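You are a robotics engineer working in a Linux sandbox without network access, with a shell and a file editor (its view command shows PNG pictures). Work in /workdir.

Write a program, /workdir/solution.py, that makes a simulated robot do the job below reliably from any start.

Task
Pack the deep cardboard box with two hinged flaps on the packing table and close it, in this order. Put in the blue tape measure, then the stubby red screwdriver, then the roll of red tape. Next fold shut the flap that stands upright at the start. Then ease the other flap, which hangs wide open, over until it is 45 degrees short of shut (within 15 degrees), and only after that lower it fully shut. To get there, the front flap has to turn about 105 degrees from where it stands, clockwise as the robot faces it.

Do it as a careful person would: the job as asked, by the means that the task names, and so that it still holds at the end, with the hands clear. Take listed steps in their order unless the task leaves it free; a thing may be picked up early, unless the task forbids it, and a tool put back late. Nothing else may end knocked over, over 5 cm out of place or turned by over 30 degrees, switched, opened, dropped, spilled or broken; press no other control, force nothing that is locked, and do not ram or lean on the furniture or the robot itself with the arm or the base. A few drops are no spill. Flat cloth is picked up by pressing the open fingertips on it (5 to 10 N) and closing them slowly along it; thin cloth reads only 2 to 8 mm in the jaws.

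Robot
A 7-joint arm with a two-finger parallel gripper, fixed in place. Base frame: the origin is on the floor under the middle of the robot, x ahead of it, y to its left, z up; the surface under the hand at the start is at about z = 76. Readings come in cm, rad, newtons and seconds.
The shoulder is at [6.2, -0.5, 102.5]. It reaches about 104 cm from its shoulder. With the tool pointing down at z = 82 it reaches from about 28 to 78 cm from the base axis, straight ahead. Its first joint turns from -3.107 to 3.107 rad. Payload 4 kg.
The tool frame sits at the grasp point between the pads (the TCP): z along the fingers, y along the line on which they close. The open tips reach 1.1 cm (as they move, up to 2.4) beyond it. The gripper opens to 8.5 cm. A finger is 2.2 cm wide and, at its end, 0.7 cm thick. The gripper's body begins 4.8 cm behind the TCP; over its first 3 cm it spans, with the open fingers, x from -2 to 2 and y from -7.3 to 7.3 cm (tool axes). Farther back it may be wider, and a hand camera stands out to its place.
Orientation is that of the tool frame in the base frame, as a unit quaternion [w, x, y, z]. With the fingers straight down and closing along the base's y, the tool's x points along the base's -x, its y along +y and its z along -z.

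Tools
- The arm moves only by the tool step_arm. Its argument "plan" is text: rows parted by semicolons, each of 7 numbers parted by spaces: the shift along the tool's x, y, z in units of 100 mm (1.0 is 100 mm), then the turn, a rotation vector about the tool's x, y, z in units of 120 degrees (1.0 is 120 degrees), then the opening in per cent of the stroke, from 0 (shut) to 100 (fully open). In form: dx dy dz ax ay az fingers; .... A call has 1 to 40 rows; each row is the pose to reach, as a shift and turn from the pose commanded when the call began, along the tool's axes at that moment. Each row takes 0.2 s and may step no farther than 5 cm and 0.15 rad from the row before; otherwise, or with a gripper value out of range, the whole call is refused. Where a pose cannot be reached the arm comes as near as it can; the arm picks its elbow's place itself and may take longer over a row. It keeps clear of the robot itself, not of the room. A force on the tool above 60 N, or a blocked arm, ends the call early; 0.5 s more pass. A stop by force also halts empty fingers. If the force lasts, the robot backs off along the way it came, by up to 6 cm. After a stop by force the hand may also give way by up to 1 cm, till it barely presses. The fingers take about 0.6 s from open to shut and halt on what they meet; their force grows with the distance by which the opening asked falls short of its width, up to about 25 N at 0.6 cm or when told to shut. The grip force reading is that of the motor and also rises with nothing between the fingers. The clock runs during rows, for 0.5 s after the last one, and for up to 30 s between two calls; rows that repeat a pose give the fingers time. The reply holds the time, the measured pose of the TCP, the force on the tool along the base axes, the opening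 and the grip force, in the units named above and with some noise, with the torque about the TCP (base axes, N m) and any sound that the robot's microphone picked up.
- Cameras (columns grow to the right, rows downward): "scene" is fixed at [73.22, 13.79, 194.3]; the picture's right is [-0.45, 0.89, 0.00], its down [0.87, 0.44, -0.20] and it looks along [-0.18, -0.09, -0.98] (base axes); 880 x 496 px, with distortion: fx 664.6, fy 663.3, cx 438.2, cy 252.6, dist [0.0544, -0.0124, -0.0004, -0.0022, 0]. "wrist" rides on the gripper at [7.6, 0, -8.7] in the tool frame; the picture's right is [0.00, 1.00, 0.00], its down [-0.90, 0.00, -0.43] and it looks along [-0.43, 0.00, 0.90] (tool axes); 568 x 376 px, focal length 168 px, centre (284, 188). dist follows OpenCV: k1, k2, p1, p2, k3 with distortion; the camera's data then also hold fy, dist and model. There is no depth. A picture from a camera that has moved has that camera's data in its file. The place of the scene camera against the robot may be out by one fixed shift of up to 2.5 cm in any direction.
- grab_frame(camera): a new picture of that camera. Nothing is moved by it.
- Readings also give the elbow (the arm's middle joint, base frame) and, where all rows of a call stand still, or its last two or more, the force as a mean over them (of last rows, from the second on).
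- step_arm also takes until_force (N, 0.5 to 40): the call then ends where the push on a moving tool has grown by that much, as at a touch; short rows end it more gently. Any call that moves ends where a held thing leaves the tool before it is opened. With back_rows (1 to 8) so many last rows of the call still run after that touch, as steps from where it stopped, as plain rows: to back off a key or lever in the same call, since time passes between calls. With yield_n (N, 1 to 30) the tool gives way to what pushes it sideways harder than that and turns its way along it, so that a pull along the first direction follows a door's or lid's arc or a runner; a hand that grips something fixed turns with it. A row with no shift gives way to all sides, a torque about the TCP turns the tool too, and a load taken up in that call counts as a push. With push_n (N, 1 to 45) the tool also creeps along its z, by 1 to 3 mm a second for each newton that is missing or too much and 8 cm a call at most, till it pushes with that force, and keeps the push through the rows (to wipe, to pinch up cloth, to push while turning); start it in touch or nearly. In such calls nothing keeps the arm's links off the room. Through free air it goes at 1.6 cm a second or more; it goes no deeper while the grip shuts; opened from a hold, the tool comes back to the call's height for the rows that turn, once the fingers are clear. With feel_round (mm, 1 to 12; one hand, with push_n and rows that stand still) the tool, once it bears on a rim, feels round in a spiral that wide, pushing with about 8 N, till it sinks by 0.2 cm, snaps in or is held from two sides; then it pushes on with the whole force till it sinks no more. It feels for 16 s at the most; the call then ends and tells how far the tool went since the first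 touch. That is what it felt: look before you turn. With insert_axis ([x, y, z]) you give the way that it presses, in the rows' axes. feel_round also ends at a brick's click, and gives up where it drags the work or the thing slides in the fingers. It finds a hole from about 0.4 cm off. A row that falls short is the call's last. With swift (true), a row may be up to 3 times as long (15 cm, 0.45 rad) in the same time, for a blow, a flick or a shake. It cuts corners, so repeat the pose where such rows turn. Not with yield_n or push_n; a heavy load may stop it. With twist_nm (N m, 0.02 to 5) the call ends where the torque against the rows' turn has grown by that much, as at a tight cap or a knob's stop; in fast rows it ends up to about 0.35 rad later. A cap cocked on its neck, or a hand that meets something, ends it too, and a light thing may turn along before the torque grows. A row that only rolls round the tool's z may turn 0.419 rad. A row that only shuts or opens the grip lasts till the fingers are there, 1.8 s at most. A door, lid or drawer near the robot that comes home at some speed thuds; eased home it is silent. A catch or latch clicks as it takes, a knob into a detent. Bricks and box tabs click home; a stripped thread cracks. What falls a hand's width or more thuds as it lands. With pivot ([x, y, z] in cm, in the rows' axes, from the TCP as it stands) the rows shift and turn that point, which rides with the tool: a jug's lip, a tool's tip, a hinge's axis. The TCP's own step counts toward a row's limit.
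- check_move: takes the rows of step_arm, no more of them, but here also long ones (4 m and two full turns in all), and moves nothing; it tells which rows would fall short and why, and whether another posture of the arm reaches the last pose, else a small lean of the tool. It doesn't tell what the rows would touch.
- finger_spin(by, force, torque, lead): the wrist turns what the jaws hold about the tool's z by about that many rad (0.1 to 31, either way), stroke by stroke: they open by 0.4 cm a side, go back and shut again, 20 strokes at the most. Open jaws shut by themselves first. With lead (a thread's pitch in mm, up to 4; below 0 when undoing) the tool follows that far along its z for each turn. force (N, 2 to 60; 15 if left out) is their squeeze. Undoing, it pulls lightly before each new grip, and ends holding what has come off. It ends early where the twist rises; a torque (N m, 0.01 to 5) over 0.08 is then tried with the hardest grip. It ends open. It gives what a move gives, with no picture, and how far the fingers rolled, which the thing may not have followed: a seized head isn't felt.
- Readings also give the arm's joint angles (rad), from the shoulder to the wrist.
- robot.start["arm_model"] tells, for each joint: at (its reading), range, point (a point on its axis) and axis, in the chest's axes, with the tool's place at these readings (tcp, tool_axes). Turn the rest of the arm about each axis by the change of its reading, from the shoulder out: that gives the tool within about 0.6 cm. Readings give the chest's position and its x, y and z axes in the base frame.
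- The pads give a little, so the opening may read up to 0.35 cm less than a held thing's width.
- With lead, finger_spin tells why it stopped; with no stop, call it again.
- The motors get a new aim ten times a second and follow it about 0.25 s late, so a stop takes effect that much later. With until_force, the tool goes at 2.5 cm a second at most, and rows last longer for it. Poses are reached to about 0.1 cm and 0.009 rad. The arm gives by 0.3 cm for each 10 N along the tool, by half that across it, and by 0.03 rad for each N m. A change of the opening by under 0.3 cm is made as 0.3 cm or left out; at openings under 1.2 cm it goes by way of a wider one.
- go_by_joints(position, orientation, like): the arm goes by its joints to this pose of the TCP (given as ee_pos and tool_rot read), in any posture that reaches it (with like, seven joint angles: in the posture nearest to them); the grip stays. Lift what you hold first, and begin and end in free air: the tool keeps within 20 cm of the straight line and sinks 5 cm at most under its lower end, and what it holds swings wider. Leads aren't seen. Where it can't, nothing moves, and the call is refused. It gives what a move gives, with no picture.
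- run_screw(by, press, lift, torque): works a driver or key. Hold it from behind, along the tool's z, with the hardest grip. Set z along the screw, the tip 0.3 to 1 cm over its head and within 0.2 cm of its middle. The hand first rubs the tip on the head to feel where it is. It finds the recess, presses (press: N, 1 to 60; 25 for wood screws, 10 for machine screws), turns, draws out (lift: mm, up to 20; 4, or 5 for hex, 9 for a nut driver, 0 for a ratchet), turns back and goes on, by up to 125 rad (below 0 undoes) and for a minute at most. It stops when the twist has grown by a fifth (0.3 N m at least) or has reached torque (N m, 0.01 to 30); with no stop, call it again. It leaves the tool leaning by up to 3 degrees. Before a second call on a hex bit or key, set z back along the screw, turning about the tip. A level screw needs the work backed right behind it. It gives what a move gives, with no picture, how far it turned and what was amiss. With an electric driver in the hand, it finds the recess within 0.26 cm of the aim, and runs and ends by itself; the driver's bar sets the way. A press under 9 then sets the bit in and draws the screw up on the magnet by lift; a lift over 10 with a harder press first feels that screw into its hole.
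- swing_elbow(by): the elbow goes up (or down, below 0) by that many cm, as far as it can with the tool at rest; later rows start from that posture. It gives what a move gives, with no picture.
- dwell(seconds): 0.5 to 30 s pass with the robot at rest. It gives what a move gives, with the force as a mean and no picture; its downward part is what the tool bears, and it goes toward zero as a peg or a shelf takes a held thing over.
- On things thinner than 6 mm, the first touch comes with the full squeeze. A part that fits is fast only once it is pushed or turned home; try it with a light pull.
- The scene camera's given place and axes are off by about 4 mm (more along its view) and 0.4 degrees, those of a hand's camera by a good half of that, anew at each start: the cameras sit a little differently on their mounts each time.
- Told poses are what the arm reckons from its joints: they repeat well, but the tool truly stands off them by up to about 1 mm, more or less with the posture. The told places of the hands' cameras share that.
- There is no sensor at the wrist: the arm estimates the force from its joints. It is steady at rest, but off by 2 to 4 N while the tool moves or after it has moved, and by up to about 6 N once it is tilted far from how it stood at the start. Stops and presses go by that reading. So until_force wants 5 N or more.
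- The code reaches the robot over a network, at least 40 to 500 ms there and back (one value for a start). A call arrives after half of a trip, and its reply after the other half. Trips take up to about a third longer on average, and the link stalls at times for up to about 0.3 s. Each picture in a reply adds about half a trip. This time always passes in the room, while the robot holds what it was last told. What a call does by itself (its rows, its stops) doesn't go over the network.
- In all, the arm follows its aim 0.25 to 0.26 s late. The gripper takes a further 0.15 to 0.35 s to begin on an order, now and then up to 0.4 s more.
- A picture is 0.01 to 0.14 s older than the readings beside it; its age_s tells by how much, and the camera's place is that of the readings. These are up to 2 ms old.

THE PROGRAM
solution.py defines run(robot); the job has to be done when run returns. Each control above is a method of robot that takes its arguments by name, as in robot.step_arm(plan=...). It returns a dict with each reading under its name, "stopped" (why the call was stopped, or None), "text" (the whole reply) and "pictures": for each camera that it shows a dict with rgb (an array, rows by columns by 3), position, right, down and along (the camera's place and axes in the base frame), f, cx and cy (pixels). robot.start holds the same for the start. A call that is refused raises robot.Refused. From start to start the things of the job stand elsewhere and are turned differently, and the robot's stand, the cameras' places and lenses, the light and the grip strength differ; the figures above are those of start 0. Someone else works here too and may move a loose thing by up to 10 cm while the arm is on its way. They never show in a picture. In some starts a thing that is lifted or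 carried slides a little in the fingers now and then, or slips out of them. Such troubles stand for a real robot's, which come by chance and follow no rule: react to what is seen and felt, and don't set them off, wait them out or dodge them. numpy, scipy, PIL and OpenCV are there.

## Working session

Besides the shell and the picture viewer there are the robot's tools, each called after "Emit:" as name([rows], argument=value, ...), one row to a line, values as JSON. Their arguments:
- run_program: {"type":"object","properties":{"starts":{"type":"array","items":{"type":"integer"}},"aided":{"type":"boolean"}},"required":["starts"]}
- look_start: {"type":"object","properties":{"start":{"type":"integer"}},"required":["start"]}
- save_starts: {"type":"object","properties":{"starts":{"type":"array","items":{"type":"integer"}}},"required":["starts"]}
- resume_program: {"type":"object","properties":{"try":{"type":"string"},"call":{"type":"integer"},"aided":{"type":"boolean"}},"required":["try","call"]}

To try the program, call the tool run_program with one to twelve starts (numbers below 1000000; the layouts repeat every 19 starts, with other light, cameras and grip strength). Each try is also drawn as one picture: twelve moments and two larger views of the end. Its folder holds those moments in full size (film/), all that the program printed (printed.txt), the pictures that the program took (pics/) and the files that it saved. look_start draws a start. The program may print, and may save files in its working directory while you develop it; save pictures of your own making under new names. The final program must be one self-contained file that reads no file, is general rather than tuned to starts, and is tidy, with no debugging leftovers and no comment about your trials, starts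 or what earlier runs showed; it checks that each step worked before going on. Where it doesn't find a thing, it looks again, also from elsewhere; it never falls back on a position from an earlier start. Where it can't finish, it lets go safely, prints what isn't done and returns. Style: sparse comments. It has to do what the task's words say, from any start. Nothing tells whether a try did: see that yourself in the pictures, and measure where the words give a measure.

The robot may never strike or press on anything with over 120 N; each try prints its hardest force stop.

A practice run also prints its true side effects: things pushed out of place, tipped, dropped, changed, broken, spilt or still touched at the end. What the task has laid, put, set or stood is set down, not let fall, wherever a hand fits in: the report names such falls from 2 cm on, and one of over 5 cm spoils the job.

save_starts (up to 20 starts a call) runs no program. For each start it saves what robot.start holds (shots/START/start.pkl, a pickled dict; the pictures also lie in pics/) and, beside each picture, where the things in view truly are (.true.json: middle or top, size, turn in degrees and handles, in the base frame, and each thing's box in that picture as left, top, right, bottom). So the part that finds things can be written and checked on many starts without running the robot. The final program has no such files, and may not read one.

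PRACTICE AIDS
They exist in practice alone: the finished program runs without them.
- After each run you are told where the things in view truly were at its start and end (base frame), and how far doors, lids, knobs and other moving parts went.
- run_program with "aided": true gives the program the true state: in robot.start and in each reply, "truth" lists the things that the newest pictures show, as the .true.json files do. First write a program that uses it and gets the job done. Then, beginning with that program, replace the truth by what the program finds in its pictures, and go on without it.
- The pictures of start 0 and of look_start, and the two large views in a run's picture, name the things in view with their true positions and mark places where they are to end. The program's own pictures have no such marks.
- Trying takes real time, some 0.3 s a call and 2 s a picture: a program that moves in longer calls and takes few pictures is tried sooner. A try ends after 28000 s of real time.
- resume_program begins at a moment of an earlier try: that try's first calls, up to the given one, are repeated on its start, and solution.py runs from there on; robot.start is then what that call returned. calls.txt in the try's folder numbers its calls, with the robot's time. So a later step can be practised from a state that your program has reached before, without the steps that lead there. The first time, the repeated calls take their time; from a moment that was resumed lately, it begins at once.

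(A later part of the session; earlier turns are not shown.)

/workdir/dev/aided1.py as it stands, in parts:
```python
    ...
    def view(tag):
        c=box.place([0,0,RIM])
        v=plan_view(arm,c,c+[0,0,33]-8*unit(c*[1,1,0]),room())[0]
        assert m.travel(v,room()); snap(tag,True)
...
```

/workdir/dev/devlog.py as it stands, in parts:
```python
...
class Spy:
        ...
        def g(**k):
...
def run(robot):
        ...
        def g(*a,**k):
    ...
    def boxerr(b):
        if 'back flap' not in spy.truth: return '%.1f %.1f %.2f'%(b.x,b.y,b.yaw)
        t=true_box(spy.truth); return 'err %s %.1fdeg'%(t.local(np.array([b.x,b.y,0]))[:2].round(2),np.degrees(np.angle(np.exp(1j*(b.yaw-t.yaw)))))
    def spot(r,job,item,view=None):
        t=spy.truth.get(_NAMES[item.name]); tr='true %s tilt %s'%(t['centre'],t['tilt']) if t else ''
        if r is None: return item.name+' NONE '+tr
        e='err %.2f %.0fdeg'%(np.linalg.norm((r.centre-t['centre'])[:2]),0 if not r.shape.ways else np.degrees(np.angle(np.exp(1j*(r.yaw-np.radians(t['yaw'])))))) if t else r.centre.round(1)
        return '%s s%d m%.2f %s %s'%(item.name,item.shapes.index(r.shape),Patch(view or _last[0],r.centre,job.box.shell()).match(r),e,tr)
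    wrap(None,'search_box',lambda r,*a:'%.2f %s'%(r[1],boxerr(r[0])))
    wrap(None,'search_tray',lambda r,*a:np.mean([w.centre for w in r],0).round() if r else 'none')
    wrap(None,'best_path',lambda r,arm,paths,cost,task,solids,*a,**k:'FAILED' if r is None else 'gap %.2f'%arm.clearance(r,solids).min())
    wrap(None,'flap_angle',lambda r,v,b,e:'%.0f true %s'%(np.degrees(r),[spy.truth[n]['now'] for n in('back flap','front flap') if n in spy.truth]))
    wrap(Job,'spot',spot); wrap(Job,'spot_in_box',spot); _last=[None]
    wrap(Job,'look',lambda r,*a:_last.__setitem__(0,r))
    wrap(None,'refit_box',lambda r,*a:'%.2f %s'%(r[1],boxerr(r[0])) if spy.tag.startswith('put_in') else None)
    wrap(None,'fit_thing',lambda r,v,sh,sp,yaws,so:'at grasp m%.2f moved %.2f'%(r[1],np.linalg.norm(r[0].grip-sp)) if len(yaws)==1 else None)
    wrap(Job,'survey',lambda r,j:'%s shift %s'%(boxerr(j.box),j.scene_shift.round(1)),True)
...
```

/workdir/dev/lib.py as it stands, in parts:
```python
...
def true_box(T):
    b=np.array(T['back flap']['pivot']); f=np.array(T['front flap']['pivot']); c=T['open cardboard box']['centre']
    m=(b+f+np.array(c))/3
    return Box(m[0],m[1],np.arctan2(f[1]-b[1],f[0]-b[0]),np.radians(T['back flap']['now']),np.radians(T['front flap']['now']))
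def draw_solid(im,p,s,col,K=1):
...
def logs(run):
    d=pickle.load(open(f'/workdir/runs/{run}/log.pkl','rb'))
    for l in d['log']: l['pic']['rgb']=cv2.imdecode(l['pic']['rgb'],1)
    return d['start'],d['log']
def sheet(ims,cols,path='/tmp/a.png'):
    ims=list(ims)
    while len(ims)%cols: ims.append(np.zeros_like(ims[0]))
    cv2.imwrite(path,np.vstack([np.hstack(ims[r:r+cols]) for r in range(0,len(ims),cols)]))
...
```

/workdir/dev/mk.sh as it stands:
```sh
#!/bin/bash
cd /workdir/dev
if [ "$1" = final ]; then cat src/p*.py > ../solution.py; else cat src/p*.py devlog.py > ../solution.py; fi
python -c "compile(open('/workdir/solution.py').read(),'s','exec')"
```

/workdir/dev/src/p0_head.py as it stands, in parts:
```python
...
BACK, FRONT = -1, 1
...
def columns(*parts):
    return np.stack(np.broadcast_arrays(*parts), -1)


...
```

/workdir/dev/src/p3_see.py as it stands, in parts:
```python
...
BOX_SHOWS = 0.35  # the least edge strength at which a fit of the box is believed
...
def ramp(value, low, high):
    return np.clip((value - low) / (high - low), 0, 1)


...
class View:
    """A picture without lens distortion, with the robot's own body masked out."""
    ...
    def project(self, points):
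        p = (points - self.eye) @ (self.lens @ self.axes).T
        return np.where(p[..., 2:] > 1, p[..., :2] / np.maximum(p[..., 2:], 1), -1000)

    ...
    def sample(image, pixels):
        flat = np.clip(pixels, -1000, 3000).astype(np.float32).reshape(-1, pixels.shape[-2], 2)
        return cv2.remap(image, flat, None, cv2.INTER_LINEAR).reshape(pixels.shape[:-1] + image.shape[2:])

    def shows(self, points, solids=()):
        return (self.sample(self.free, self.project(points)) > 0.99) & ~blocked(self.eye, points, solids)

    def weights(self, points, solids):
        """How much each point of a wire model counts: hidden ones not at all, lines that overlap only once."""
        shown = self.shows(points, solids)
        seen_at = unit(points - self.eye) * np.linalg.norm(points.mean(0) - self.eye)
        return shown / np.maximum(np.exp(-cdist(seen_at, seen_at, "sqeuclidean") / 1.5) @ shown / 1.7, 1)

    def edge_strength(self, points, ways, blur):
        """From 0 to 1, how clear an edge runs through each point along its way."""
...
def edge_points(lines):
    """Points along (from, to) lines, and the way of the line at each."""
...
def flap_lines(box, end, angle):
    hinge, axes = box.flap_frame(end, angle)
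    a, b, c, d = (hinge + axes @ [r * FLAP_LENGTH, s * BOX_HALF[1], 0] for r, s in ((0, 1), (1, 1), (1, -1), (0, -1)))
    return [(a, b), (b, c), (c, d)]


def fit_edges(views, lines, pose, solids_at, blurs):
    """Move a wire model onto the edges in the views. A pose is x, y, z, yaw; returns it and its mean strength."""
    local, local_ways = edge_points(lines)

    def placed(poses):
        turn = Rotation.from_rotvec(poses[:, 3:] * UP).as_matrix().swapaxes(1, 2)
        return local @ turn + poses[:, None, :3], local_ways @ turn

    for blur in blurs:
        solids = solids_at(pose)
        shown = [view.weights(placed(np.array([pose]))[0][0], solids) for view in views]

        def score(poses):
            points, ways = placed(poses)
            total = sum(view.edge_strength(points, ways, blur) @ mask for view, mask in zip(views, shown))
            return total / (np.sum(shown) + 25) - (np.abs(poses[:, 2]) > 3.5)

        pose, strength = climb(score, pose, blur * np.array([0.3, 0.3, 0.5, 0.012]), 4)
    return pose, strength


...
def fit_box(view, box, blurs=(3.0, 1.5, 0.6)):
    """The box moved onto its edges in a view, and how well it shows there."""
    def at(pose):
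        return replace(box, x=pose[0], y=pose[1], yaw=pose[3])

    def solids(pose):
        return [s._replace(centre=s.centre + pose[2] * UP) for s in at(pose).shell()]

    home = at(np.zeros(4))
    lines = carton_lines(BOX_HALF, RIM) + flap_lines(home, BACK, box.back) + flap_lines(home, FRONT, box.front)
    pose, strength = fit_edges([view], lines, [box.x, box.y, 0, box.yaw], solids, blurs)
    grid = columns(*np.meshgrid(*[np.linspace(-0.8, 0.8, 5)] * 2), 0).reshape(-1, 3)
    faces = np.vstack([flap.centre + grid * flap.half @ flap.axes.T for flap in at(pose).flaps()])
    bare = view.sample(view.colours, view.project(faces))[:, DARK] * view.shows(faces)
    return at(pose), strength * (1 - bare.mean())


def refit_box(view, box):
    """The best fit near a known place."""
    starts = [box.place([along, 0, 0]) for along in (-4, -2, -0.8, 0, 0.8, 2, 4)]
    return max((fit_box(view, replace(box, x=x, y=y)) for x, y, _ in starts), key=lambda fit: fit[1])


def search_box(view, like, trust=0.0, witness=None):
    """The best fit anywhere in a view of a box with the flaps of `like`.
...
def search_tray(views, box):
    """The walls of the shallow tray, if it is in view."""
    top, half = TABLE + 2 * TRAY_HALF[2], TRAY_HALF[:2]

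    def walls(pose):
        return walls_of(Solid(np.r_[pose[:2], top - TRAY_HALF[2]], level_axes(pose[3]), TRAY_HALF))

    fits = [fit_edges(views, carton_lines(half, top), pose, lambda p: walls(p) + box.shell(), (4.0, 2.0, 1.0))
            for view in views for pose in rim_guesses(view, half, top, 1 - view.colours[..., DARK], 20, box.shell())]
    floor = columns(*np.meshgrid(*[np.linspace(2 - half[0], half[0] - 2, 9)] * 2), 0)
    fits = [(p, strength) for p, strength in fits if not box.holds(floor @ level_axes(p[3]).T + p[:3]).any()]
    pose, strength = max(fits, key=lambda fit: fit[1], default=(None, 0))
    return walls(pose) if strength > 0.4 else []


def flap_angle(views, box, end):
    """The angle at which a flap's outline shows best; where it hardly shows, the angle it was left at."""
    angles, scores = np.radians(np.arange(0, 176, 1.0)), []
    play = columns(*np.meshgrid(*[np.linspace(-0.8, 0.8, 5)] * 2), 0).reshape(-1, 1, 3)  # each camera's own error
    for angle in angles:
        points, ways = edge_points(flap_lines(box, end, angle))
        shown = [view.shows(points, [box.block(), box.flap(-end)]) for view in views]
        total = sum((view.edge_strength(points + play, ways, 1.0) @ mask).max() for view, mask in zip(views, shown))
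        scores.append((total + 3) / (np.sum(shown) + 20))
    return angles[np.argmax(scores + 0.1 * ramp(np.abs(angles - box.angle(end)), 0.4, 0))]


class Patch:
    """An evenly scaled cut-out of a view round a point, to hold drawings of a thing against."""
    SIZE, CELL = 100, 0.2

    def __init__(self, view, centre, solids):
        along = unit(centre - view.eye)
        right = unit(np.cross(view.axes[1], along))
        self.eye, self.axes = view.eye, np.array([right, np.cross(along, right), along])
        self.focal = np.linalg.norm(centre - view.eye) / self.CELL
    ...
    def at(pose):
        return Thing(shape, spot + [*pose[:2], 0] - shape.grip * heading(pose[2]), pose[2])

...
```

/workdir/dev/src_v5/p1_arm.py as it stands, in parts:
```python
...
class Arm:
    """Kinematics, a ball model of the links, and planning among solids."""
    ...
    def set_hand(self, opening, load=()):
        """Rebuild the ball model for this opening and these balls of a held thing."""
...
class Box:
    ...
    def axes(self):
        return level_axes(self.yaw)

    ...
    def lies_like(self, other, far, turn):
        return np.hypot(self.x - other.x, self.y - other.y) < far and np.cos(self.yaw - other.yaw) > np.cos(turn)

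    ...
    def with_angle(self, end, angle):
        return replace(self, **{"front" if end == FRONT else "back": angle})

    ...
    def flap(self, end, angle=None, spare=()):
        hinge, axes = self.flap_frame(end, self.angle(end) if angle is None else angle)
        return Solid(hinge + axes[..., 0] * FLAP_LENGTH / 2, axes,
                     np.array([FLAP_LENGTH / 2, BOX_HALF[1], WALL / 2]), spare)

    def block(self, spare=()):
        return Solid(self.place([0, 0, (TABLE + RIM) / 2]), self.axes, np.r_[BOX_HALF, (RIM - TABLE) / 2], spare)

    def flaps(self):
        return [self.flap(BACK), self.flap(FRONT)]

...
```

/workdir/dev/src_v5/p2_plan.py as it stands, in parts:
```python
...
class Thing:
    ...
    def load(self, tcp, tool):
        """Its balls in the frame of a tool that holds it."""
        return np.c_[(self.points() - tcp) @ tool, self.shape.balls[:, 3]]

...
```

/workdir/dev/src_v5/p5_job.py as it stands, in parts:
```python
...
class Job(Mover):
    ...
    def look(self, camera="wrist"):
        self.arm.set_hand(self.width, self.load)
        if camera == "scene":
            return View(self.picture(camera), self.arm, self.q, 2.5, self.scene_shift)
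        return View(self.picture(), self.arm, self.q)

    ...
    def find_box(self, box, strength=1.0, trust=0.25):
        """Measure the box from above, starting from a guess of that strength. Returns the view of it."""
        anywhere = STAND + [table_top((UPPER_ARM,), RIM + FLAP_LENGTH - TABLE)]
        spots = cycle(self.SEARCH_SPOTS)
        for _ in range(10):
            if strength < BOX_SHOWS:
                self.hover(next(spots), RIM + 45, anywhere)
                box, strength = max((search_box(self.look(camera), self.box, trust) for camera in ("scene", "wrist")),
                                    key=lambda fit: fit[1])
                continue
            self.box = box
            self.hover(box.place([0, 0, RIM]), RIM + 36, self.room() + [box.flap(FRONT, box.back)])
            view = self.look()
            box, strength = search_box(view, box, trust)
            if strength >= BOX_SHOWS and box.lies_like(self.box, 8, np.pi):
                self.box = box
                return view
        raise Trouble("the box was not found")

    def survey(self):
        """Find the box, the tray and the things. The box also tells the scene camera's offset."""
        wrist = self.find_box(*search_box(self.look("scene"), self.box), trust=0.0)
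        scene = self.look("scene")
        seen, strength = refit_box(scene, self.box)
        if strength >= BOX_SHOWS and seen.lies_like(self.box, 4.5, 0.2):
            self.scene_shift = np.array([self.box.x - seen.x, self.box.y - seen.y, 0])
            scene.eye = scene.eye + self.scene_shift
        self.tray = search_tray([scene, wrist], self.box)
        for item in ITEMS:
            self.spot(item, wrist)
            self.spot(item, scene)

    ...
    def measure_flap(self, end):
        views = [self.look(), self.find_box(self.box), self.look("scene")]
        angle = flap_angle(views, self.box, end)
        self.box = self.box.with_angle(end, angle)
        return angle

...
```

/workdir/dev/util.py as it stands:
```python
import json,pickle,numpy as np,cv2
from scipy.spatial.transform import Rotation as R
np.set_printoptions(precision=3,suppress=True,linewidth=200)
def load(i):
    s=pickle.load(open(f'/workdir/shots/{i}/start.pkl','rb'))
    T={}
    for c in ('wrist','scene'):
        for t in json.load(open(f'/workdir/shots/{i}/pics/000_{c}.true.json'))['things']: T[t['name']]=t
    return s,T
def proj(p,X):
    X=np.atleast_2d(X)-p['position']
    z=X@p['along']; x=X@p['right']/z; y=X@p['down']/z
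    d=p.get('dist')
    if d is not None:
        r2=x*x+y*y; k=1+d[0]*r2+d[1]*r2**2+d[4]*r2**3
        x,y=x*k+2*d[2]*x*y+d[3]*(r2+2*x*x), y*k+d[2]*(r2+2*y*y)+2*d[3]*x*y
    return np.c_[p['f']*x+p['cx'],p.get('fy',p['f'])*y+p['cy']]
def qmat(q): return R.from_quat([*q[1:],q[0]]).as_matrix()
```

```bash
cd /workdir/dev; export OMP_NUM_THREADS=1; python - <<'E'
p='src/p5_job.py'; s=open(p).read()
s=s.replace('''Returns the view of it."""''','''Returns both views of it."""''')
s=s.replace('''            view = self.look()
            box, strength = search_box(view, box, trust)
            if strength >= BOX_SHOWS and box.lies_like(self.box, 8, np.pi):
                self.box = box
                return view
''','''            wrist, scene = self.look(), self.look("scene")
            box, strength = search_box(wrist, box, trust, witness=scene)
            if strength >= BOX_SHOWS and box.lies_like(self.box, 8, np.pi):
                self.box = box
                return wrist, scene
''')
s=s.replace('''        wrist = self.find_box(*search_box(self.look("scene"), self.box), trust=0.0)
        scene = self.look("scene")
''','''        wrist, scene = self.find_box(*search_box(self.look("scene"), self.box), trust=0.0)
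''')
s=s.replace('''        views = [self.look(), self.find_box(self.box), self.look("scene")]
''','''        views = [self.look(), *self.find_box(self.box)]
''')
open(p,'w').write(s)
E
cat > t_flap3.py <<'E'
from lib import *
import sys,os,re,lib
from multiprocessing import Pool
exec(open('varf.py').read(),vars(lib))
def ld(f,shift=0.):
    l=pickle.load(open('/tmp/ds/'+f,'rb')); l['pic']['rgb']=cv2.imdecode(l['pic']['rgb'],1)
    arm=Arm(l['start']); arm.set_hand(l['state']['gripper_width']); sc=l['cam']=='scene'
    return l,View(l['pic'],arm,np.array(l['state']['joint angles']),*((2.5,shift) if sc else ()))
def one(a):
    run=a[0].split('-')[1]
    shift=np.array([float(x) for x in re.search(r'shift \[(.*?)\]',open(f'/workdir/runs/{run}/dev.txt').read()).group(1).split()])
    LV=[ld(f,shift) for f in a]; V=[v for _,v in LV]
    tb=true_box(LV[-1][0]['truth']); box,_=refit_box(V[-2],tb)
    return a[-1],np.degrees([tb.back,tb.front]),{(name,end):lib.VARIANTS[name](V,box,end) for name in lib.VARIANTS for end in (BACK,FRONT)}
fs=sorted(os.listdir('/tmp/ds')); by={}
for f in fs: _,run,n=f[:-4].split('-'); by.setdefault(run,[]).append((int(n),f))
tri=[]
for run,L in by.items():
    L=[f for _,f in sorted(L)]
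    if run<sys.argv[1] or '136' in run: continue
    for i,f in enumerate(L):
        if f.startswith('flapscene') and L[i-1].startswith('wrist') and L[i-2].startswith('flapwrist'): tri.append(L[i-2:i+1])
with Pool(2) as p: res=p.map(one,tri,1)
pickle.dump(res,open('/tmp/res_flap.pkl','wb')); print(len(res))
E
cat > varf.py <<'E'
ANG=np.radians(np.arange(0, 176, 1.0))
play = columns(*np.meshgrid(*[np.linspace(-0.8, 0.8, 5)] * 2), 0).reshape(-1, 1, 3)
def base(views,box,end):
    scores=[]
    for angle in ANG:
        points, ways = edge_points(flap_lines(box, end, angle))
        shown = [view.shows(points, [box.block(), box.flap(-end)]) for view in views]
        total = sum((view.edge_strength(points + play, ways, 1.0) @ mask).max() for view, mask in zip(views, shown))
        scores.append((total + 3) / (np.sum(shown) + 20))
    return np.array(scores)
def dedupe(views,box,end):
    scores=[]
    for angle in ANG:
        points, ways = edge_points(flap_lines(box, end, angle))
        shown = [view.weights(points, [box.block(), box.flap(-end)]) for view in views]
        total = sum((view.edge_strength(points + play, ways, 1.0) @ mask).max() for view, mask in zip(views, shown))
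        scores.append((total + 3) / (np.sum(shown) + 20))
    return np.array(scores)
def tipw(views,box,end):
    scores=[]
    for angle in ANG:
        L=flap_lines(box, end, angle); sc=[]
        for lines in ([L[1]],[L[0],L[2]]):
            points, ways = edge_points(lines)
            shown = [view.weights(points, [box.block(), box.flap(-end)]) for view in views]
            total = sum((view.edge_strength(points + play, ways, 1.0) @ mask).max() for view, mask in zip(views, shown))
            sc.append((total + 1.5) / (np.sum(shown) + 10))
        scores.append(np.sqrt(sc[0]*sc[1]))
    return np.array(scores)
VARIANTS=dict(base=base,dedupe=dedupe,tipw=tipw)
E
cat > rep3.py <<'E'
import pickle,sys,numpy as np
np.set_printoptions(precision=2,suppress=True,linewidth=200)
res=pickle.load(open('/tmp/res_flap.pkl','rb')); A=np.arange(176.)
names=sorted({k[0] for k in res[0][2]})
for name in names:
    print(name)
    for lab,end,lo,hi in (('back shut',-1,-5,5),('front open',1,140,160),('front half',1,35,55),('front shut',1,-5,5)):
        M=[];E=[];W=[]
        for f,ang,S in res:
            t=ang[0 if end<0 else 1]
            if not lo<t<hi: continue
            if end<0 and ang[1]<120: continue
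            s=S[name,end]; near=np.abs(A-t)<=5; far=np.abs(A-t)>12
            M.append(s[near].max()-s[far].max()); W.append((M[-1],f[10:-4],int(A[far][s[far].argmax()])))
            E.append(A[np.argmax(s+.1*np.clip(1-np.abs(A-(45 if lo==35 else 150 if lo==140 else 0))/23,0,1))]-t)
        print('  %-10s'%lab,len(M),'margin',np.percentile(M,[0,3,10,25,50]),'err',np.percentile(E,[0,5,50,95,100]),[(a[1],a[2]) for a in sorted(W)[:3]])
E
time python t_flap3.py 025; python rep3.py
```

```text
186
base
  back shut  62 margin [0.09 0.1  0.14 0.17 0.19] err [-1.3  -0.8  -0.35  0.5   1.  ] [('032_start116-113', 13), ('025_start72-115', 15), ('032_start110-112', 25)]
  front open 62 margin [-0.18 -0.12 -0.04 -0.    0.04] err [-150.8  -142.3     0.25    2.3     4.1 ] [('026_start89-105', 0), ('025_start82-126', 1), ('026_start90-145', 0)]
  front half 62 margin [0.08 0.11 0.16 0.19 0.23] err [-1.7  -0.8   0.4   1.89  2.4 ] [('035_start143-124', 0), ('035_start138-127', 59), ('026_start86-131', 0)]
  front shut 62 margin [0.06 0.08 0.1  0.13 0.17] err [-1.2 -0.8 -0.4  0.5  3.4] [('032_start115-144', 13), ('035_start138-136', 61), ('026_start89-128', 14)]
dedupe
  back shut  62 margin [0.07 0.08 0.12 0.15 0.17] err [-1.3  -0.8  -0.4   0.48  1.  ] [('032_start116-113', 13), ('032_start110-112', 25), ('025_start72-115', 15)]
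  front open 62 margin [-0.18 -0.11 -0.05  0.    0.05] err [-150.8 -142.3    0.2    2.3    3.2] [('026_start89-105', 0), ('025_start82-126', 1), ('034_start122-119', 0)]
  front half 62 margin [0.1  0.12 0.15 0.17 0.21] err [-1.7  -0.99  0.4   1.89  2.4 ] [('034_start122-140', 1), ('035_start142-116', 1), ('035_start143-124', 0)]
  front shut 62 margin [0.05 0.08 0.1  0.12 0.16] err [-1.2  -0.8  -0.4   0.47  3.4 ] [('032_start115-144', 13), ('026_start89-128', 14), ('028_start8-160', 13)]
tipw
  back shut  62 margin [0.07 0.11 0.14 0.16 0.19] err [-1.3  -0.8  -0.4   0.49  1.  ] [('025_start72-115', 16), ('032_start110-112', 25), ('032_start116-113', 13)]
  front open 62 margin [-0.21 -0.19 -0.11 -0.03  0.05] err [-150.8  -150.66   -0.7     1.3     2.3 ] [('030_start109-100', 4), ('026_start89-105', 0), ('034_start120-103', 0)]
  front half 62 margin [0.1  0.11 0.13 0.16 0.21] err [-1.6  -1.    0.15  1.39  1.8 ] [('034_start122-140', 1), ('035_start143-124', 0), ('035_start142-116', 0)]
  front shut 62 margin [0.07 0.09 0.11 0.13 0.17] err [-1.2  -0.8  -0.4   0.66  4.4 ] [('032_start115-144', 13), ('035_start143-135', 13), ('028_start8-160', 13)]
real	2m28.586s
user	4m50.492s
sys	0m2.548s
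```

```bash
cd /workdir/dev; export OMP_NUM_THREADS=1; cat >> varf.py <<'E'
grid = columns(*np.meshgrid(*[np.linspace(-0.8, 0.8, 9)] * 2), 0).reshape(-1, 3)
def spread(views,box,end):
    out=[]
    for angle in ANG:
        flap=box.flap(end,angle); face=flap.centre+grid*flap.half@flap.axes.T
        dev=[]
        for v in views:
            light=v.sample(v.log,v.project(face))[v.shows(face,[box.block(),box.flap(-end)]),1]
            if len(light): dev.append(np.abs(light-np.median(light)))
        out.append(np.concatenate(dev).mean() if dev else 0)
    return np.array(out)
VARIANTS=dict(base=base,spread=spread)
E
python t_flap3.py 023; cat > rep4.py <<'E'
import pickle,sys,numpy as np
np.set_printoptions(precision=2,suppress=True,linewidth=200)
res=pickle.load(open('/tmp/res_flap.pkl','rb')); A=np.arange(176.)
cases=(('back shut',-1,-5,5),('front open',1,140,160),('front half',1,35,55),('front shut',1,-5,5))
def sel(end,lo,hi):
    for f,ang,S in res:
        t=ang[0 if end<0 else 1]
        if lo<t<hi and not (end<0 and ang[1]<120): yield f,t,S
for lab,end,lo,hi in cases:
    print(lab,'spread at truth',np.percentile([S['spread',end][max(int(round(t)),0)] for f,t,S in sel(end,lo,hi)],[0,5,50,95,100]),'at 0',np.percentile([S['spread',end][0] for f,t,S in sel(end,lo,hi)],[0,5,50,95,100]))
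for k in (0,.5,1,1.5,2):
    print('k',k)
    for lab,end,lo,hi in cases:
        M=[];E=[];W=[]
        for f,t,S in sel(end,lo,hi):
            s=S['base',end]-k*S['spread',end]; near=np.abs(A-t)<=5; far=np.abs(A-t)>12
            M.append(s[near].max()-s[far].max()); W.append((M[-1],f[10:-4],int(A[far][s[far].argmax()])))
            E.append(A[np.argmax(s+.1*np.clip(1-np.abs(A-(45 if lo in(35,140) else 0))/23,0,1))]-t)
        print('  %-10s'%lab,len(M),'margin',np.percentile(M,[0,3,10,25,50]),'err',np.percentile(E,[0,5,50,95,100]),[(a[1],a[2]) for a in sorted(W)[:3]])
E
python rep4.py
```

```text
186
back shut spread at truth [0.01 0.01 0.01 0.02 0.03] at 0 [0.01 0.01 0.01 0.02 0.03]
front open spread at truth [0.01 0.01 0.01 0.02 0.03] at 0 [0.21 0.23 0.29 0.43 0.47]
front half spread at truth [0.01 0.01 0.03 0.05 0.06] at 0 [0.16 0.24 0.49 0.78 0.84]
front shut spread at truth [0.01 0.01 0.01 0.02 0.04] at 0 [0.01 0.01 0.01 0.02 0.04]
k 0
  back shut  62 margin [0.09 0.1  0.14 0.17 0.19] err [-1.3  -0.8  -0.35  0.5   1.  ] [('032_start116-113', 13), ('025_start72-115', 15), ('032_start110-112', 25)]
  front open 62 margin [-0.18 -0.12 -0.04 -0.    0.04] err [-150.8  -150.8    -0.7     4.19    5.2 ] [('026_start89-105', 0), ('025_start82-126', 1), ('026_start90-145', 0)]
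  front half 62 margin [0.08 0.11 0.16 0.19 0.23] err [-1.7  -0.8   0.4   1.89  2.4 ] [('035_start143-124', 0), ('035_start138-127', 59), ('026_start86-131', 0)]
  front shut 62 margin [0.06 0.08 0.1  0.13 0.17] err [-1.2 -0.8 -0.4  0.5  3.4] [('032_start115-144', 13), ('035_start138-136', 61), ('026_start89-128', 14)]
k 0.5
  back shut  62 margin [0.11 0.12 0.15 0.19 0.22] err [-1.3  -0.8  -0.35  0.5   1.  ] [('032_start116-113', 13), ('026_start92-103', 19), ('025_start72-115', 13)]
  front open 62 margin [-0.05  0.02  0.06  0.09  0.15] err [-149.7   -1.7    0.3    4.2    5.2] [('025_start82-126', 1), ('026_start89-105', 0), ('034_start122-119', 0)]
  front half 62 margin [0.11 0.26 0.29 0.32 0.37] err [-1.7  -0.8   0.4   1.89  2.4 ] [('035_start138-127', 59), ('035_start143-124', 0), ('025_start81-131', 62)]
  front shut 62 margin [0.06 0.09 0.11 0.14 0.18] err [-1.2  -0.8  -0.4   0.49  1.3 ] [('032_start115-144', 13), ('026_start89-128', 14), ('025_start75-124', 15)]
k 1
  back shut  62 margin [0.12 0.14 0.16 0.2  0.24] err [-1.3  -0.8  -0.35  0.5   1.  ] [('026_start92-103', 19), ('032_start116-113', 13), ('025_start79-109', 14)]
  front open 62 margin [0.03 0.05 0.06 0.11 0.18] err [-2.8 -1.7  0.3  4.2  5.2] [('032_start115-112', 163), ('030_start109-100', 163), ('025_start77-104', 163)]
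  front half 62 margin [0.13 0.29 0.33 0.35 0.4 ] err [-1.7  -0.8   0.45  1.99  2.4 ] [('035_start138-127', 59), ('034_start119-139', 60), ('025_start81-131', 62)]
  front shut 62 margin [0.06 0.09 0.11 0.14 0.18] err [-1.2  -0.8  -0.4   0.49  1.3 ] [('032_start115-144', 13), ('026_start89-128', 14), ('025_start75-124', 15)]
k 1.5
  back shut  62 margin [0.13 0.15 0.18 0.21 0.25] err [-1.3  -0.8  -0.35  0.49  1.  ] [('026_start92-103', 19), ('032_start116-113', 13), ('025_start79-109', 14)]
  front open 62 margin [0.03 0.05 0.06 0.11 0.17] err [-2.8  -1.65  0.3   4.2   5.2 ] [('032_start115-112', 163), ('030_start109-100', 163), ('025_start77-104', 163)]
  front half 62 margin [0.14 0.3  0.35 0.38 0.43] err [-1.7  -0.8   0.45  1.99  2.4 ] [('035_start138-127', 59), ('034_start119-139', 60), ('025_start81-131', 59)]
  front shut 62 margin [0.06 0.1  0.11 0.14 0.19] err [-1.2 -0.8 -0.4  0.5  1.3] [('032_start115-144', 13), ('026_start89-128', 14), ('025_start75-124', 15)]
k 2
  back shut  62 margin [0.14 0.16 0.19 0.22 0.27] err [-1.3  -0.8  -0.35  0.49  1.5 ] [('026_start92-103', 13), ('026_start67-103', 13), ('025_start79-109', 14)]
  front open 62 margin [0.03 0.05 0.07 0.11 0.17] err [-2.8  -1.65  0.3   4.2   5.2 ] [('032_start115-112', 163), ('030_start109-100', 163), ('025_start77-104', 163)]
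  front half 62 margin [0.16 0.31 0.36 0.41 0.44] err [-1.7  -0.99  0.45  1.99  2.4 ] [('035_start138-127', 59), ('034_start119-139', 60), ('025_start81-131', 59)]
  front shut 62 margin [0.06 0.1  0.12 0.15 0.19] err [-1.2 -0.8 -0.4  0.5  1.3] [('032_start115-144', 13), ('026_start89-128', 14), ('035_start143-135', 13)]
```

```bash
cd /workdir/dev; export OMP_NUM_THREADS=1; python - <<'E'
p='src/p3_see.py'; s=open(p).read()
old=s[s.index("def flap_angle"):s.index("class Patch")]
new='''def flap_angle(views, box, end):
    """The angle at which a flap shows best, as a clear outline round an even face."""
    play, solids = square_grid(0.8, 5)[:, None], [box.block(), box.flap(-end)]  # play: each camera's own error

    def score(angle):
        points, ways = edge_points(flap_lines(box, end, angle))
        shown = [view.shows(points, solids) for view in views]
        outline = sum((view.edge_strength(points + play, ways, 1.0) @ mask).max() for view, mask in zip(views, shown))
        face = face_points(box.flap(end, angle))
        shades = [view.sample(view.log, view.project(face))[view.shows(face, solids), 1] for view in views]
        uneven = sum(np.abs(shade - np.median(shade)).sum() for shade in shades if len(shade))
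        return ((outline + 3) / (np.sum(shown) + 20) - 1.5 * uneven / (sum(map(len, shades)) + 1)
                + 0.05 * ramp(abs(angle - box.angle(end)), 0.4, 0))

    return max(np.radians(np.arange(176)), key=score)


'''
s=s.replace(old,new)
s=s.replace('''def fit_edges(''','''def square_grid(half, count):
    return columns(*np.meshgrid(*[np.linspace(-half, half, count)] * 2), 0).reshape(-1, 3)


def face_points(flap):
    return flap.centre + square_grid(0.8, 7) * flap.half @ flap.axes.T


def fit_edges(''')
s=s.replace('''    grid = columns(*np.meshgrid(*[np.linspace(-0.8, 0.8, 5)] * 2), 0).reshape(-1, 3)
    faces = np.vstack([flap.centre + grid * flap.half @ flap.axes.T for flap in at(pose).flaps()])
''','''    faces = np.vstack([face_points(flap) for flap in at(pose).flaps()])
''')
s=s.replace('''    floor = columns(*np.meshgrid(*[np.linspace(2 - half[0], half[0] - 2, 9)] * 2), 0)
''','''    floor = square_grid(half[0] - 2, 9)
''')
open(p,'w').write(s)
E
cat > t_flap4.py <<'E'
from lib import *
import sys,os,re
from multiprocessing import Pool
def ld(f,shift=0.):
    l=pickle.load(open('/tmp/ds/'+f,'rb')); l['pic']['rgb']=cv2.imdecode(l['pic']['rgb'],1)
    arm=Arm(l['start']); arm.set_hand(l['state']['gripper_width']); sc=l['cam']=='scene'
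    return l,View(l['pic'],arm,np.array(l['state']['joint angles']),*((2.5,shift) if sc else ()))
def one(a):
    run=a[0].split('-')[1]
    shift=np.array([float(x) for x in re.search(r'shift \[(.*?)\]',open(f'/workdir/runs/{run}/dev.txt').read()).group(1).split()])
    LV=[ld(f,shift) for f in a]; V=[v for _,v in LV]
    tb=true_box(LV[-1][0]['truth']); box,_=refit_box(V[-2],tb); out=[]
    T=np.degrees([tb.back,tb.front])
    if T[0]>60: tests=[(BACK,0)]
    elif T[1]>120: tests=[(BACK,0),(FRONT,45),(FRONT,0)]
    elif T[1]>20: tests=[(FRONT,45),(FRONT,0)]
    else: tests=[(FRONT,0),(FRONT,45)]
    for end,prior in tests:
        t=T[int(end>0)]
        out.append(((end,min((0,45,90,150),key=lambda n:abs(n-t)),prior),np.degrees(flap_angle(V,box.with_angle(end,np.radians(prior)),end))-t,a[-1]))
    return out
fs=sorted(os.listdir('/tmp/ds')); by={}
for f in fs: _,run,n=f[:-4].split('-'); by.setdefault(run,[]).append((int(n),f))
tri=[]
for run,L in by.items():
    L=[f for _,f in sorted(L)]
    if run<sys.argv[1] or '136' in run: continue
    for i,f in enumerate(L):
        if f.startswith('flapscene') and L[i-1].startswith('wrist') and L[i-2].startswith('flapwrist'): tri.append(L[i-2:i+1])
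        if f.startswith('scene1'): tri.append(L[i-1:i+1])
with Pool(2) as p: res=sum(p.map(one,tri,1),[])
for k in sorted({r[0] for r in res}):
    E=np.array([r[1] for r in res if r[0]==k]); print('end,true,prior',k,len(E),np.percentile(E,[0,5,50,95,100]),[(r[2],round(r[1])) for r in res if r[0]==k and abs(r[1])>6])
E
time python t_flap4.py 025; cat t_tray.py
```

```text
end,true,prior (-1, 0, 0) 62 [-1.3 -0.8 -0.3  0.6  1.5] []
end,true,prior (-1, 90, 0) 70 [-5. -3. -1.  1.  2.] []
end,true,prior (1, 0, 0) 62 [-1.2  -0.8  -0.4   0.98  4.4 ] []
end,true,prior (1, 0, 45) 62 [-1.2   -0.795 -0.35   1.495  4.4  ] []
end,true,prior (1, 45, 0) 62 [-1.7 -0.6  0.6  2.   2.4] []
end,true,prior (1, 45, 45) 62 [-1.7 -0.6  0.5  2.   2.4] []
end,true,prior (1, 150, 0) 62 [-2.8 -1.7  0.3  4.2  5.2] []
end,true,prior (1, 150, 45) 62 [-2.8 -1.7  0.3  4.2  5.2] []
from lib import *
import sys,os,re,collections
TR={0:(56.8,54),1:(108.5,-10),2:(70.2,64),3:(61.4,54),4:(75,56),5:(112.4,-10),6:(109.5,0),8:(80,61),9:(83.3,69),10:(103.8,-10),11:(70,55.4),12:(60,79.4),15:(67.9,69),16:(69.2,29),17:(74.7,59),18:(80,55.3)}
D=collections.defaultdict(list)
for run in sorted(os.listdir('/workdir/runs')):
    if not run.startswith(tuple(sys.argv[1:])): continue
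    k=int(run.split('start')[1])%19
    start,log=logs(run); arm=Arm(start); txt=open(f'/workdir/runs/{run}/dev.txt').read()
    shift=np.array([float(x) for x in re.search(r'shift \[(.*?)\]',txt)[1].split()])
    w=[l for l in log if l['tag']=='find_box' and l['n']<20][-1]; s=[l for l in log if l['tag']=='survey'][-1]
    box=true_box(s['truth'])
    vs=[View(s['pic'],arm,np.array(s['state']['joint angles']),2.5,shift),View(w['pic'],arm,np.array(w['state']['joint angles']))]
    t=search_tray(vs,box)
    if not t: D[k].append('none'); continue
    c=np.mean([x.centre for x in t],0)[:2]
    D[k].append('%.1f,%.1f'%tuple(c-TR[k]) if k in TR else '(%.0f,%.0f)'%tuple(c))
for k in sorted(D): print(k,' '.join(D[k]))
real	1m17.209s
user	2m29.582s
sys	0m2.833s
```

```bash
cd /workdir/dev; export OMP_NUM_THREADS=1; sed -e "s/^from lib import \*/import sys,glob\nfrom lib import *\nimport lib\nif sys.argv[1]=='old':\n    for f in sorted(glob.glob('src_v5\/p*.py')): exec(open(f).read())/" t_tray.py > t_tray3.py; (python t_tray3.py old 025 026 032 034 035 > /tmp/told.txt &  python t_tray3.py new 025 026 032 034 035 > /tmp/tnew.txt; wait); paste -d'\n' /tmp/told.txt /tmp/tnew.txt
cat > t_put.py <<'E'
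import sys,glob,os
from lib import *
if sys.argv[1]=='old':
    for f in sorted(glob.glob('src_v5/p*.py')): exec(open(f).read())
R_=[]
for f in sorted(os.listdir('/tmp/ds')):
    if not f.startswith('put') or f.split('-')[1]<'025': continue
    l=pickle.load(open('/tmp/ds/'+f,'rb')); l['pic']['rgb']=cv2.imdecode(l['pic']['rgb'],1)
    arm=Arm(l['start']); arm.set_hand(l['state']['gripper_width'],np.array([[0,0,0,3.5]]))
    v=View(l['pic'],arm,np.array(l['state']['joint angles'])); tb=true_box(l['truth'])
    b,s=refit_box(v,replace(tb,back=np.radians(90),front=np.radians(150)))
    R_.append((s,np.hypot(b.x-tb.x,b.y-tb.y)))
R_=np.array(R_); print(sys.argv[1],len(R_),'strength',np.percentile(R_[:,0],[0,2,5,10,50]),'err',np.percentile(R_[:,1],[50,90,97,100]),'refind',((R_[:,0]<.35)|(R_[:,1]>1.3)).sum())
E
python t_put.py old & python t_put.py new; wait
```

```text
0 none none none
0 17.2,-0.6 none none
1 0.3,-0.4 -0.4,-0.3 -0.3,-0.7
1 0.3,-0.4 -0.3,-0.3 -0.3,-0.6
2 -0.4,-0.1 0.1,-1.0 0.2,-0.7
2 -0.5,-0.9 0.0,-1.1 0.2,-0.9
3 1.2,-1.3 -0.3,-0.4 -1.0,0.8
3 1.2,-1.3 -0.4,-0.7 -1.0,0.7
4 0.4,-0.6 0.2,-0.8 -0.2,1.0
4 0.4,-0.6 0.2,-0.9 -0.3,1.0
5 -0.4,0.1 -0.8,-0.2 0.2,-0.2
5 -0.3,0.1 -0.8,-0.1 0.2,-0.2
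6 none -0.7,-0.1 -0.8,0.1
6 none -0.7,-0.1 -0.8,0.1
7 (82,-86) (82,-86) (82,-86)
7 (82,-86) (81,-86) (82,-86)
8 0.6,-1.1 0.5,-0.7 0.4,-0.4 -0.1,1.1
8 0.6,-1.1 -0.1,-0.7 0.4,-0.2 -0.1,1.1
9 0.6,-1.6 0.5,-1.6 0.9,-0.3
9 0.6,-1.6 0.5,-1.6 0.9,-0.3
10 -0.3,0.0 none -0.3,0.3 none
10 -0.3,0.0 none -0.4,0.3 none
11 -0.2,-1.2 0.5,-0.5 0.2,-0.4
11 -0.8,-1.4 0.5,-0.6 0.2,-0.4
12 0.2,-0.3 0.3,0.0
12 1.0,-0.9 0.3,-0.1
13 (91,68) (91,70)
13 (91,69) (92,70)
14 (82,89) (81,89)
14 (81,89) (81,89)
15 1.3,-1.7 0.8,-0.9 0.4,-0.5 1.5,-0.6
15 1.2,-1.5 0.9,-0.9 0.5,-0.7 0.4,0.8
16 -0.5,0.9 -1.0,0.4 -0.7,0.2 -0.7,-0.0
16 -0.4,0.9 -1.0,0.2 0.6,0.3 -0.3,0.2
17 0.2,-2.2 -0.0,-0.5 0.5,-1.3 0.2,-1.1
17 -0.3,-2.2 -0.0,-0.6 0.8,-1.7 -0.1,-0.5
18 0.7,-0.7 -0.2,-0.6 none -0.4,0.2
18 0.6,-0.9 -0.2,-0.7 1.7,-2.8 -0.2,-0.1
old 189 strength [0.256 0.329 0.352 0.39  0.475] err [0.432 1.344 2.849 3.779] refind 24
new 189 strength [0.25  0.327 0.351 0.388 0.463] err [0.428 1.269 2.555 3.303] refind 24
```

```bash
cd /workdir/dev; export OMP_NUM_THREADS=1; cat > t_tray4.py <<'E'
from lib import *
import re,lib
ims=[]
for run in ('025_start76','032_start114','035_start133'):
    start,log=logs(run); arm=Arm(start); txt=open(f'/workdir/runs/{run}/dev.txt').read()
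    shift=np.array([float(x) for x in re.search(r'shift \[(.*?)\]',txt)[1].split()])
    w=[l for l in log if l['tag']=='find_box' and l['n']<20][-1]; s=[l for l in log if l['tag']=='survey'][-1]
    box=true_box(s['truth'])
    vs=[View(s['pic'],arm,np.array(s['state']['joint angles']),2.5,shift),View(w['pic'],arm,np.array(w['state']['joint angles']))]
    got=[]; fe=lib.fit_edges
    lib.fit_edges=lambda *a:(got.append(fe(*a)),got[-1])[1]
    t=search_tray(vs,box); lib.fit_edges=fe
    print(run,[(p.round(1),round(s_,2)) for p,s_ in sorted(got,key=lambda g:-g[1])[:5]])
    if t:
        for l in (s,w):
            im=np.ascontiguousarray(l['pic']['rgb'][...,::-1]); K=496/im.shape[0]; im=cv2.resize(im,None,fx=K,fy=K)
            for x in t: draw_solid(im,l['pic'],x,(0,0,255),K)
            ims.append(cv2.copyMakeBorder(im,0,0,0,880-im.shape[1],0))
sheet(ims,2)
E
python t_tray4.py
```

```text
025_start76 [(array([74. , 53.4, -0.4,  0. ]), np.float64(0.43)), (array([74. , 53.4, -0.4,  1.6]), np.float64(0.43)), (array([80.5, 53.7, -0.6,  1.6]), np.float64(0.36)), (array([80.5, 53.7, -0.6,  0. ]), np.float64(0.36)), (array([79.9, 52.8,  0.4,  1.6]), np.float64(0.36))]
032_start114 [(array([48.9, -4.1, -1. ,  1.6]), np.float64(0.29)), (array([48.9, -4.1, -1. , -0. ]), np.float64(0.29)), (array([ 48.9, -16. ,  -1. ,   3.1]), np.float64(0.29)), (array([ 48.9, -21.2,  -0.9,   1.6]), np.float64(0.28)), (array([81.3, 17.9, -3.5,  0.2]), np.float64(0.27))]
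035_start133 [(array([82. ,  6.8, -0.2,  1.6]), np.float64(0.29)), (array([82. ,  6.8, -0.2,  3.2]), np.float64(0.29)), (array([46.9, 17.6, -3.5, -0. ]), np.float64(0.28)), (array([46.9, 17.6, -3.5,  1.6]), np.float64(0.28)), (array([20.7, 42.2,  3.5,  1.6]), np.float64(0.27))]
```

View /tmp/a.png

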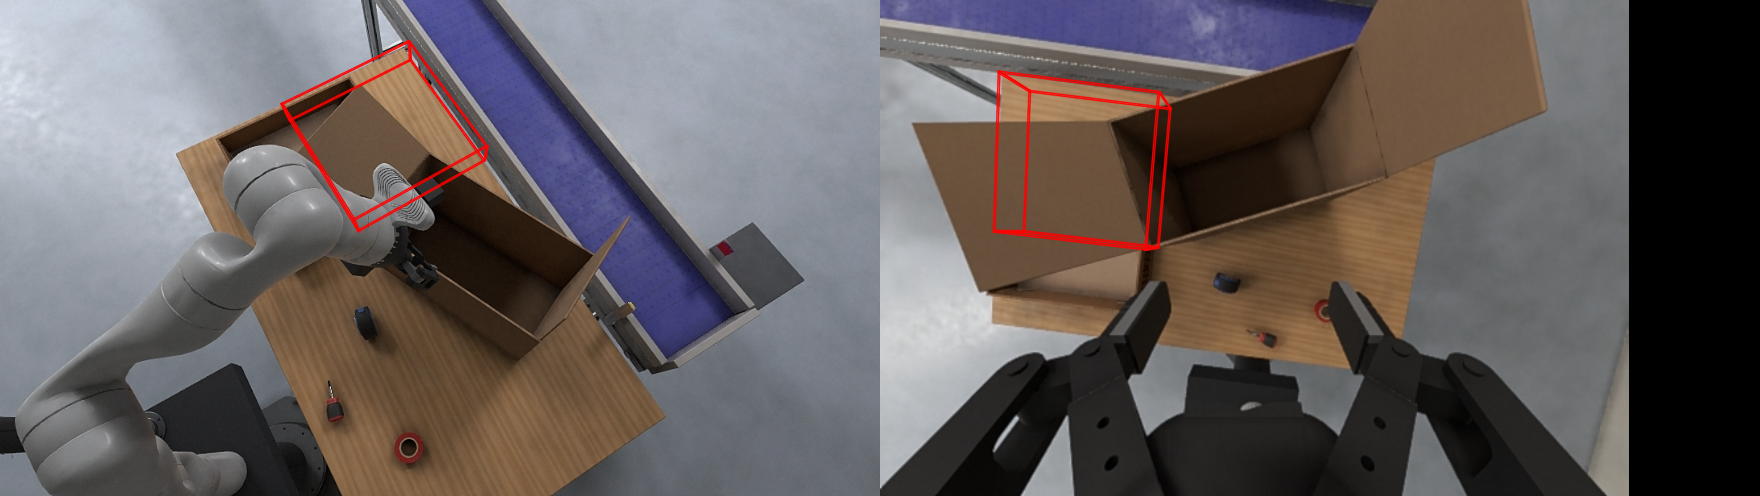

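```bash
cd /workdir/dev; ./mk.sh; sed -i "s/wrap(None,'search_box',lambda r,\*a:/wrap(None,'search_box',lambda r,*a,**k:/" devlog.py; ./mk.sh; cat d14.py | head -40
```

```text
# per-run summary: final true places in box frame, sideways forces in free moves, failures of planners, min gap
from lib import *
import sys,os,re
for run in sorted(os.listdir('/workdir/runs')):
    if not run.startswith(tuple(sys.argv[1:])): continue
    txt=open(f'/workdir/runs/{run}/dev.txt').read()
    d=pickle.load(open(f'/workdir/runs/{run}/log.pkl','rb')); T=d['log'][-1]['truth']; b=true_box(T)
    ins=[bool(b.holds(np.array(T[n]['centre']))) and T[n]['centre'][2]<82 for n in('tape measure','stubby screwdriver','insulating tape')]
    F=[np.linalg.norm(eval(m)) for m in re.findall(r'go_b t\S+ \[.*?\] F(\[.*?\])',txt)]
    gaps=[float(g) for g in re.findall(r'best_path gap (\S+)',txt)]
    dev=[float(g) for g in re.findall(r'travel dev (\S+)',txt)]
    sb=[float(g) for g in re.findall(r'search_box (\S+)',txt)]
    print(run,'in' if all(ins) else ins,'maxF %.1f'%max(F),'gap %.1f'%min(gaps),'planfail',txt.count('best_path FAILED'),'travelfail',txt.count('travel FAILED'),'left',txt.count('STOP[the held')+len(re.findall(r'STOP\[stopped in row \d+: the held',txt)),'slid',txt.count('lift False'),'dev',max(dev,default=0),'box %.2f'%min(sb),'tray' if 'search_tray none' not in txt else 'NOTRAY','refused',txt.count('REFUSED'))
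```

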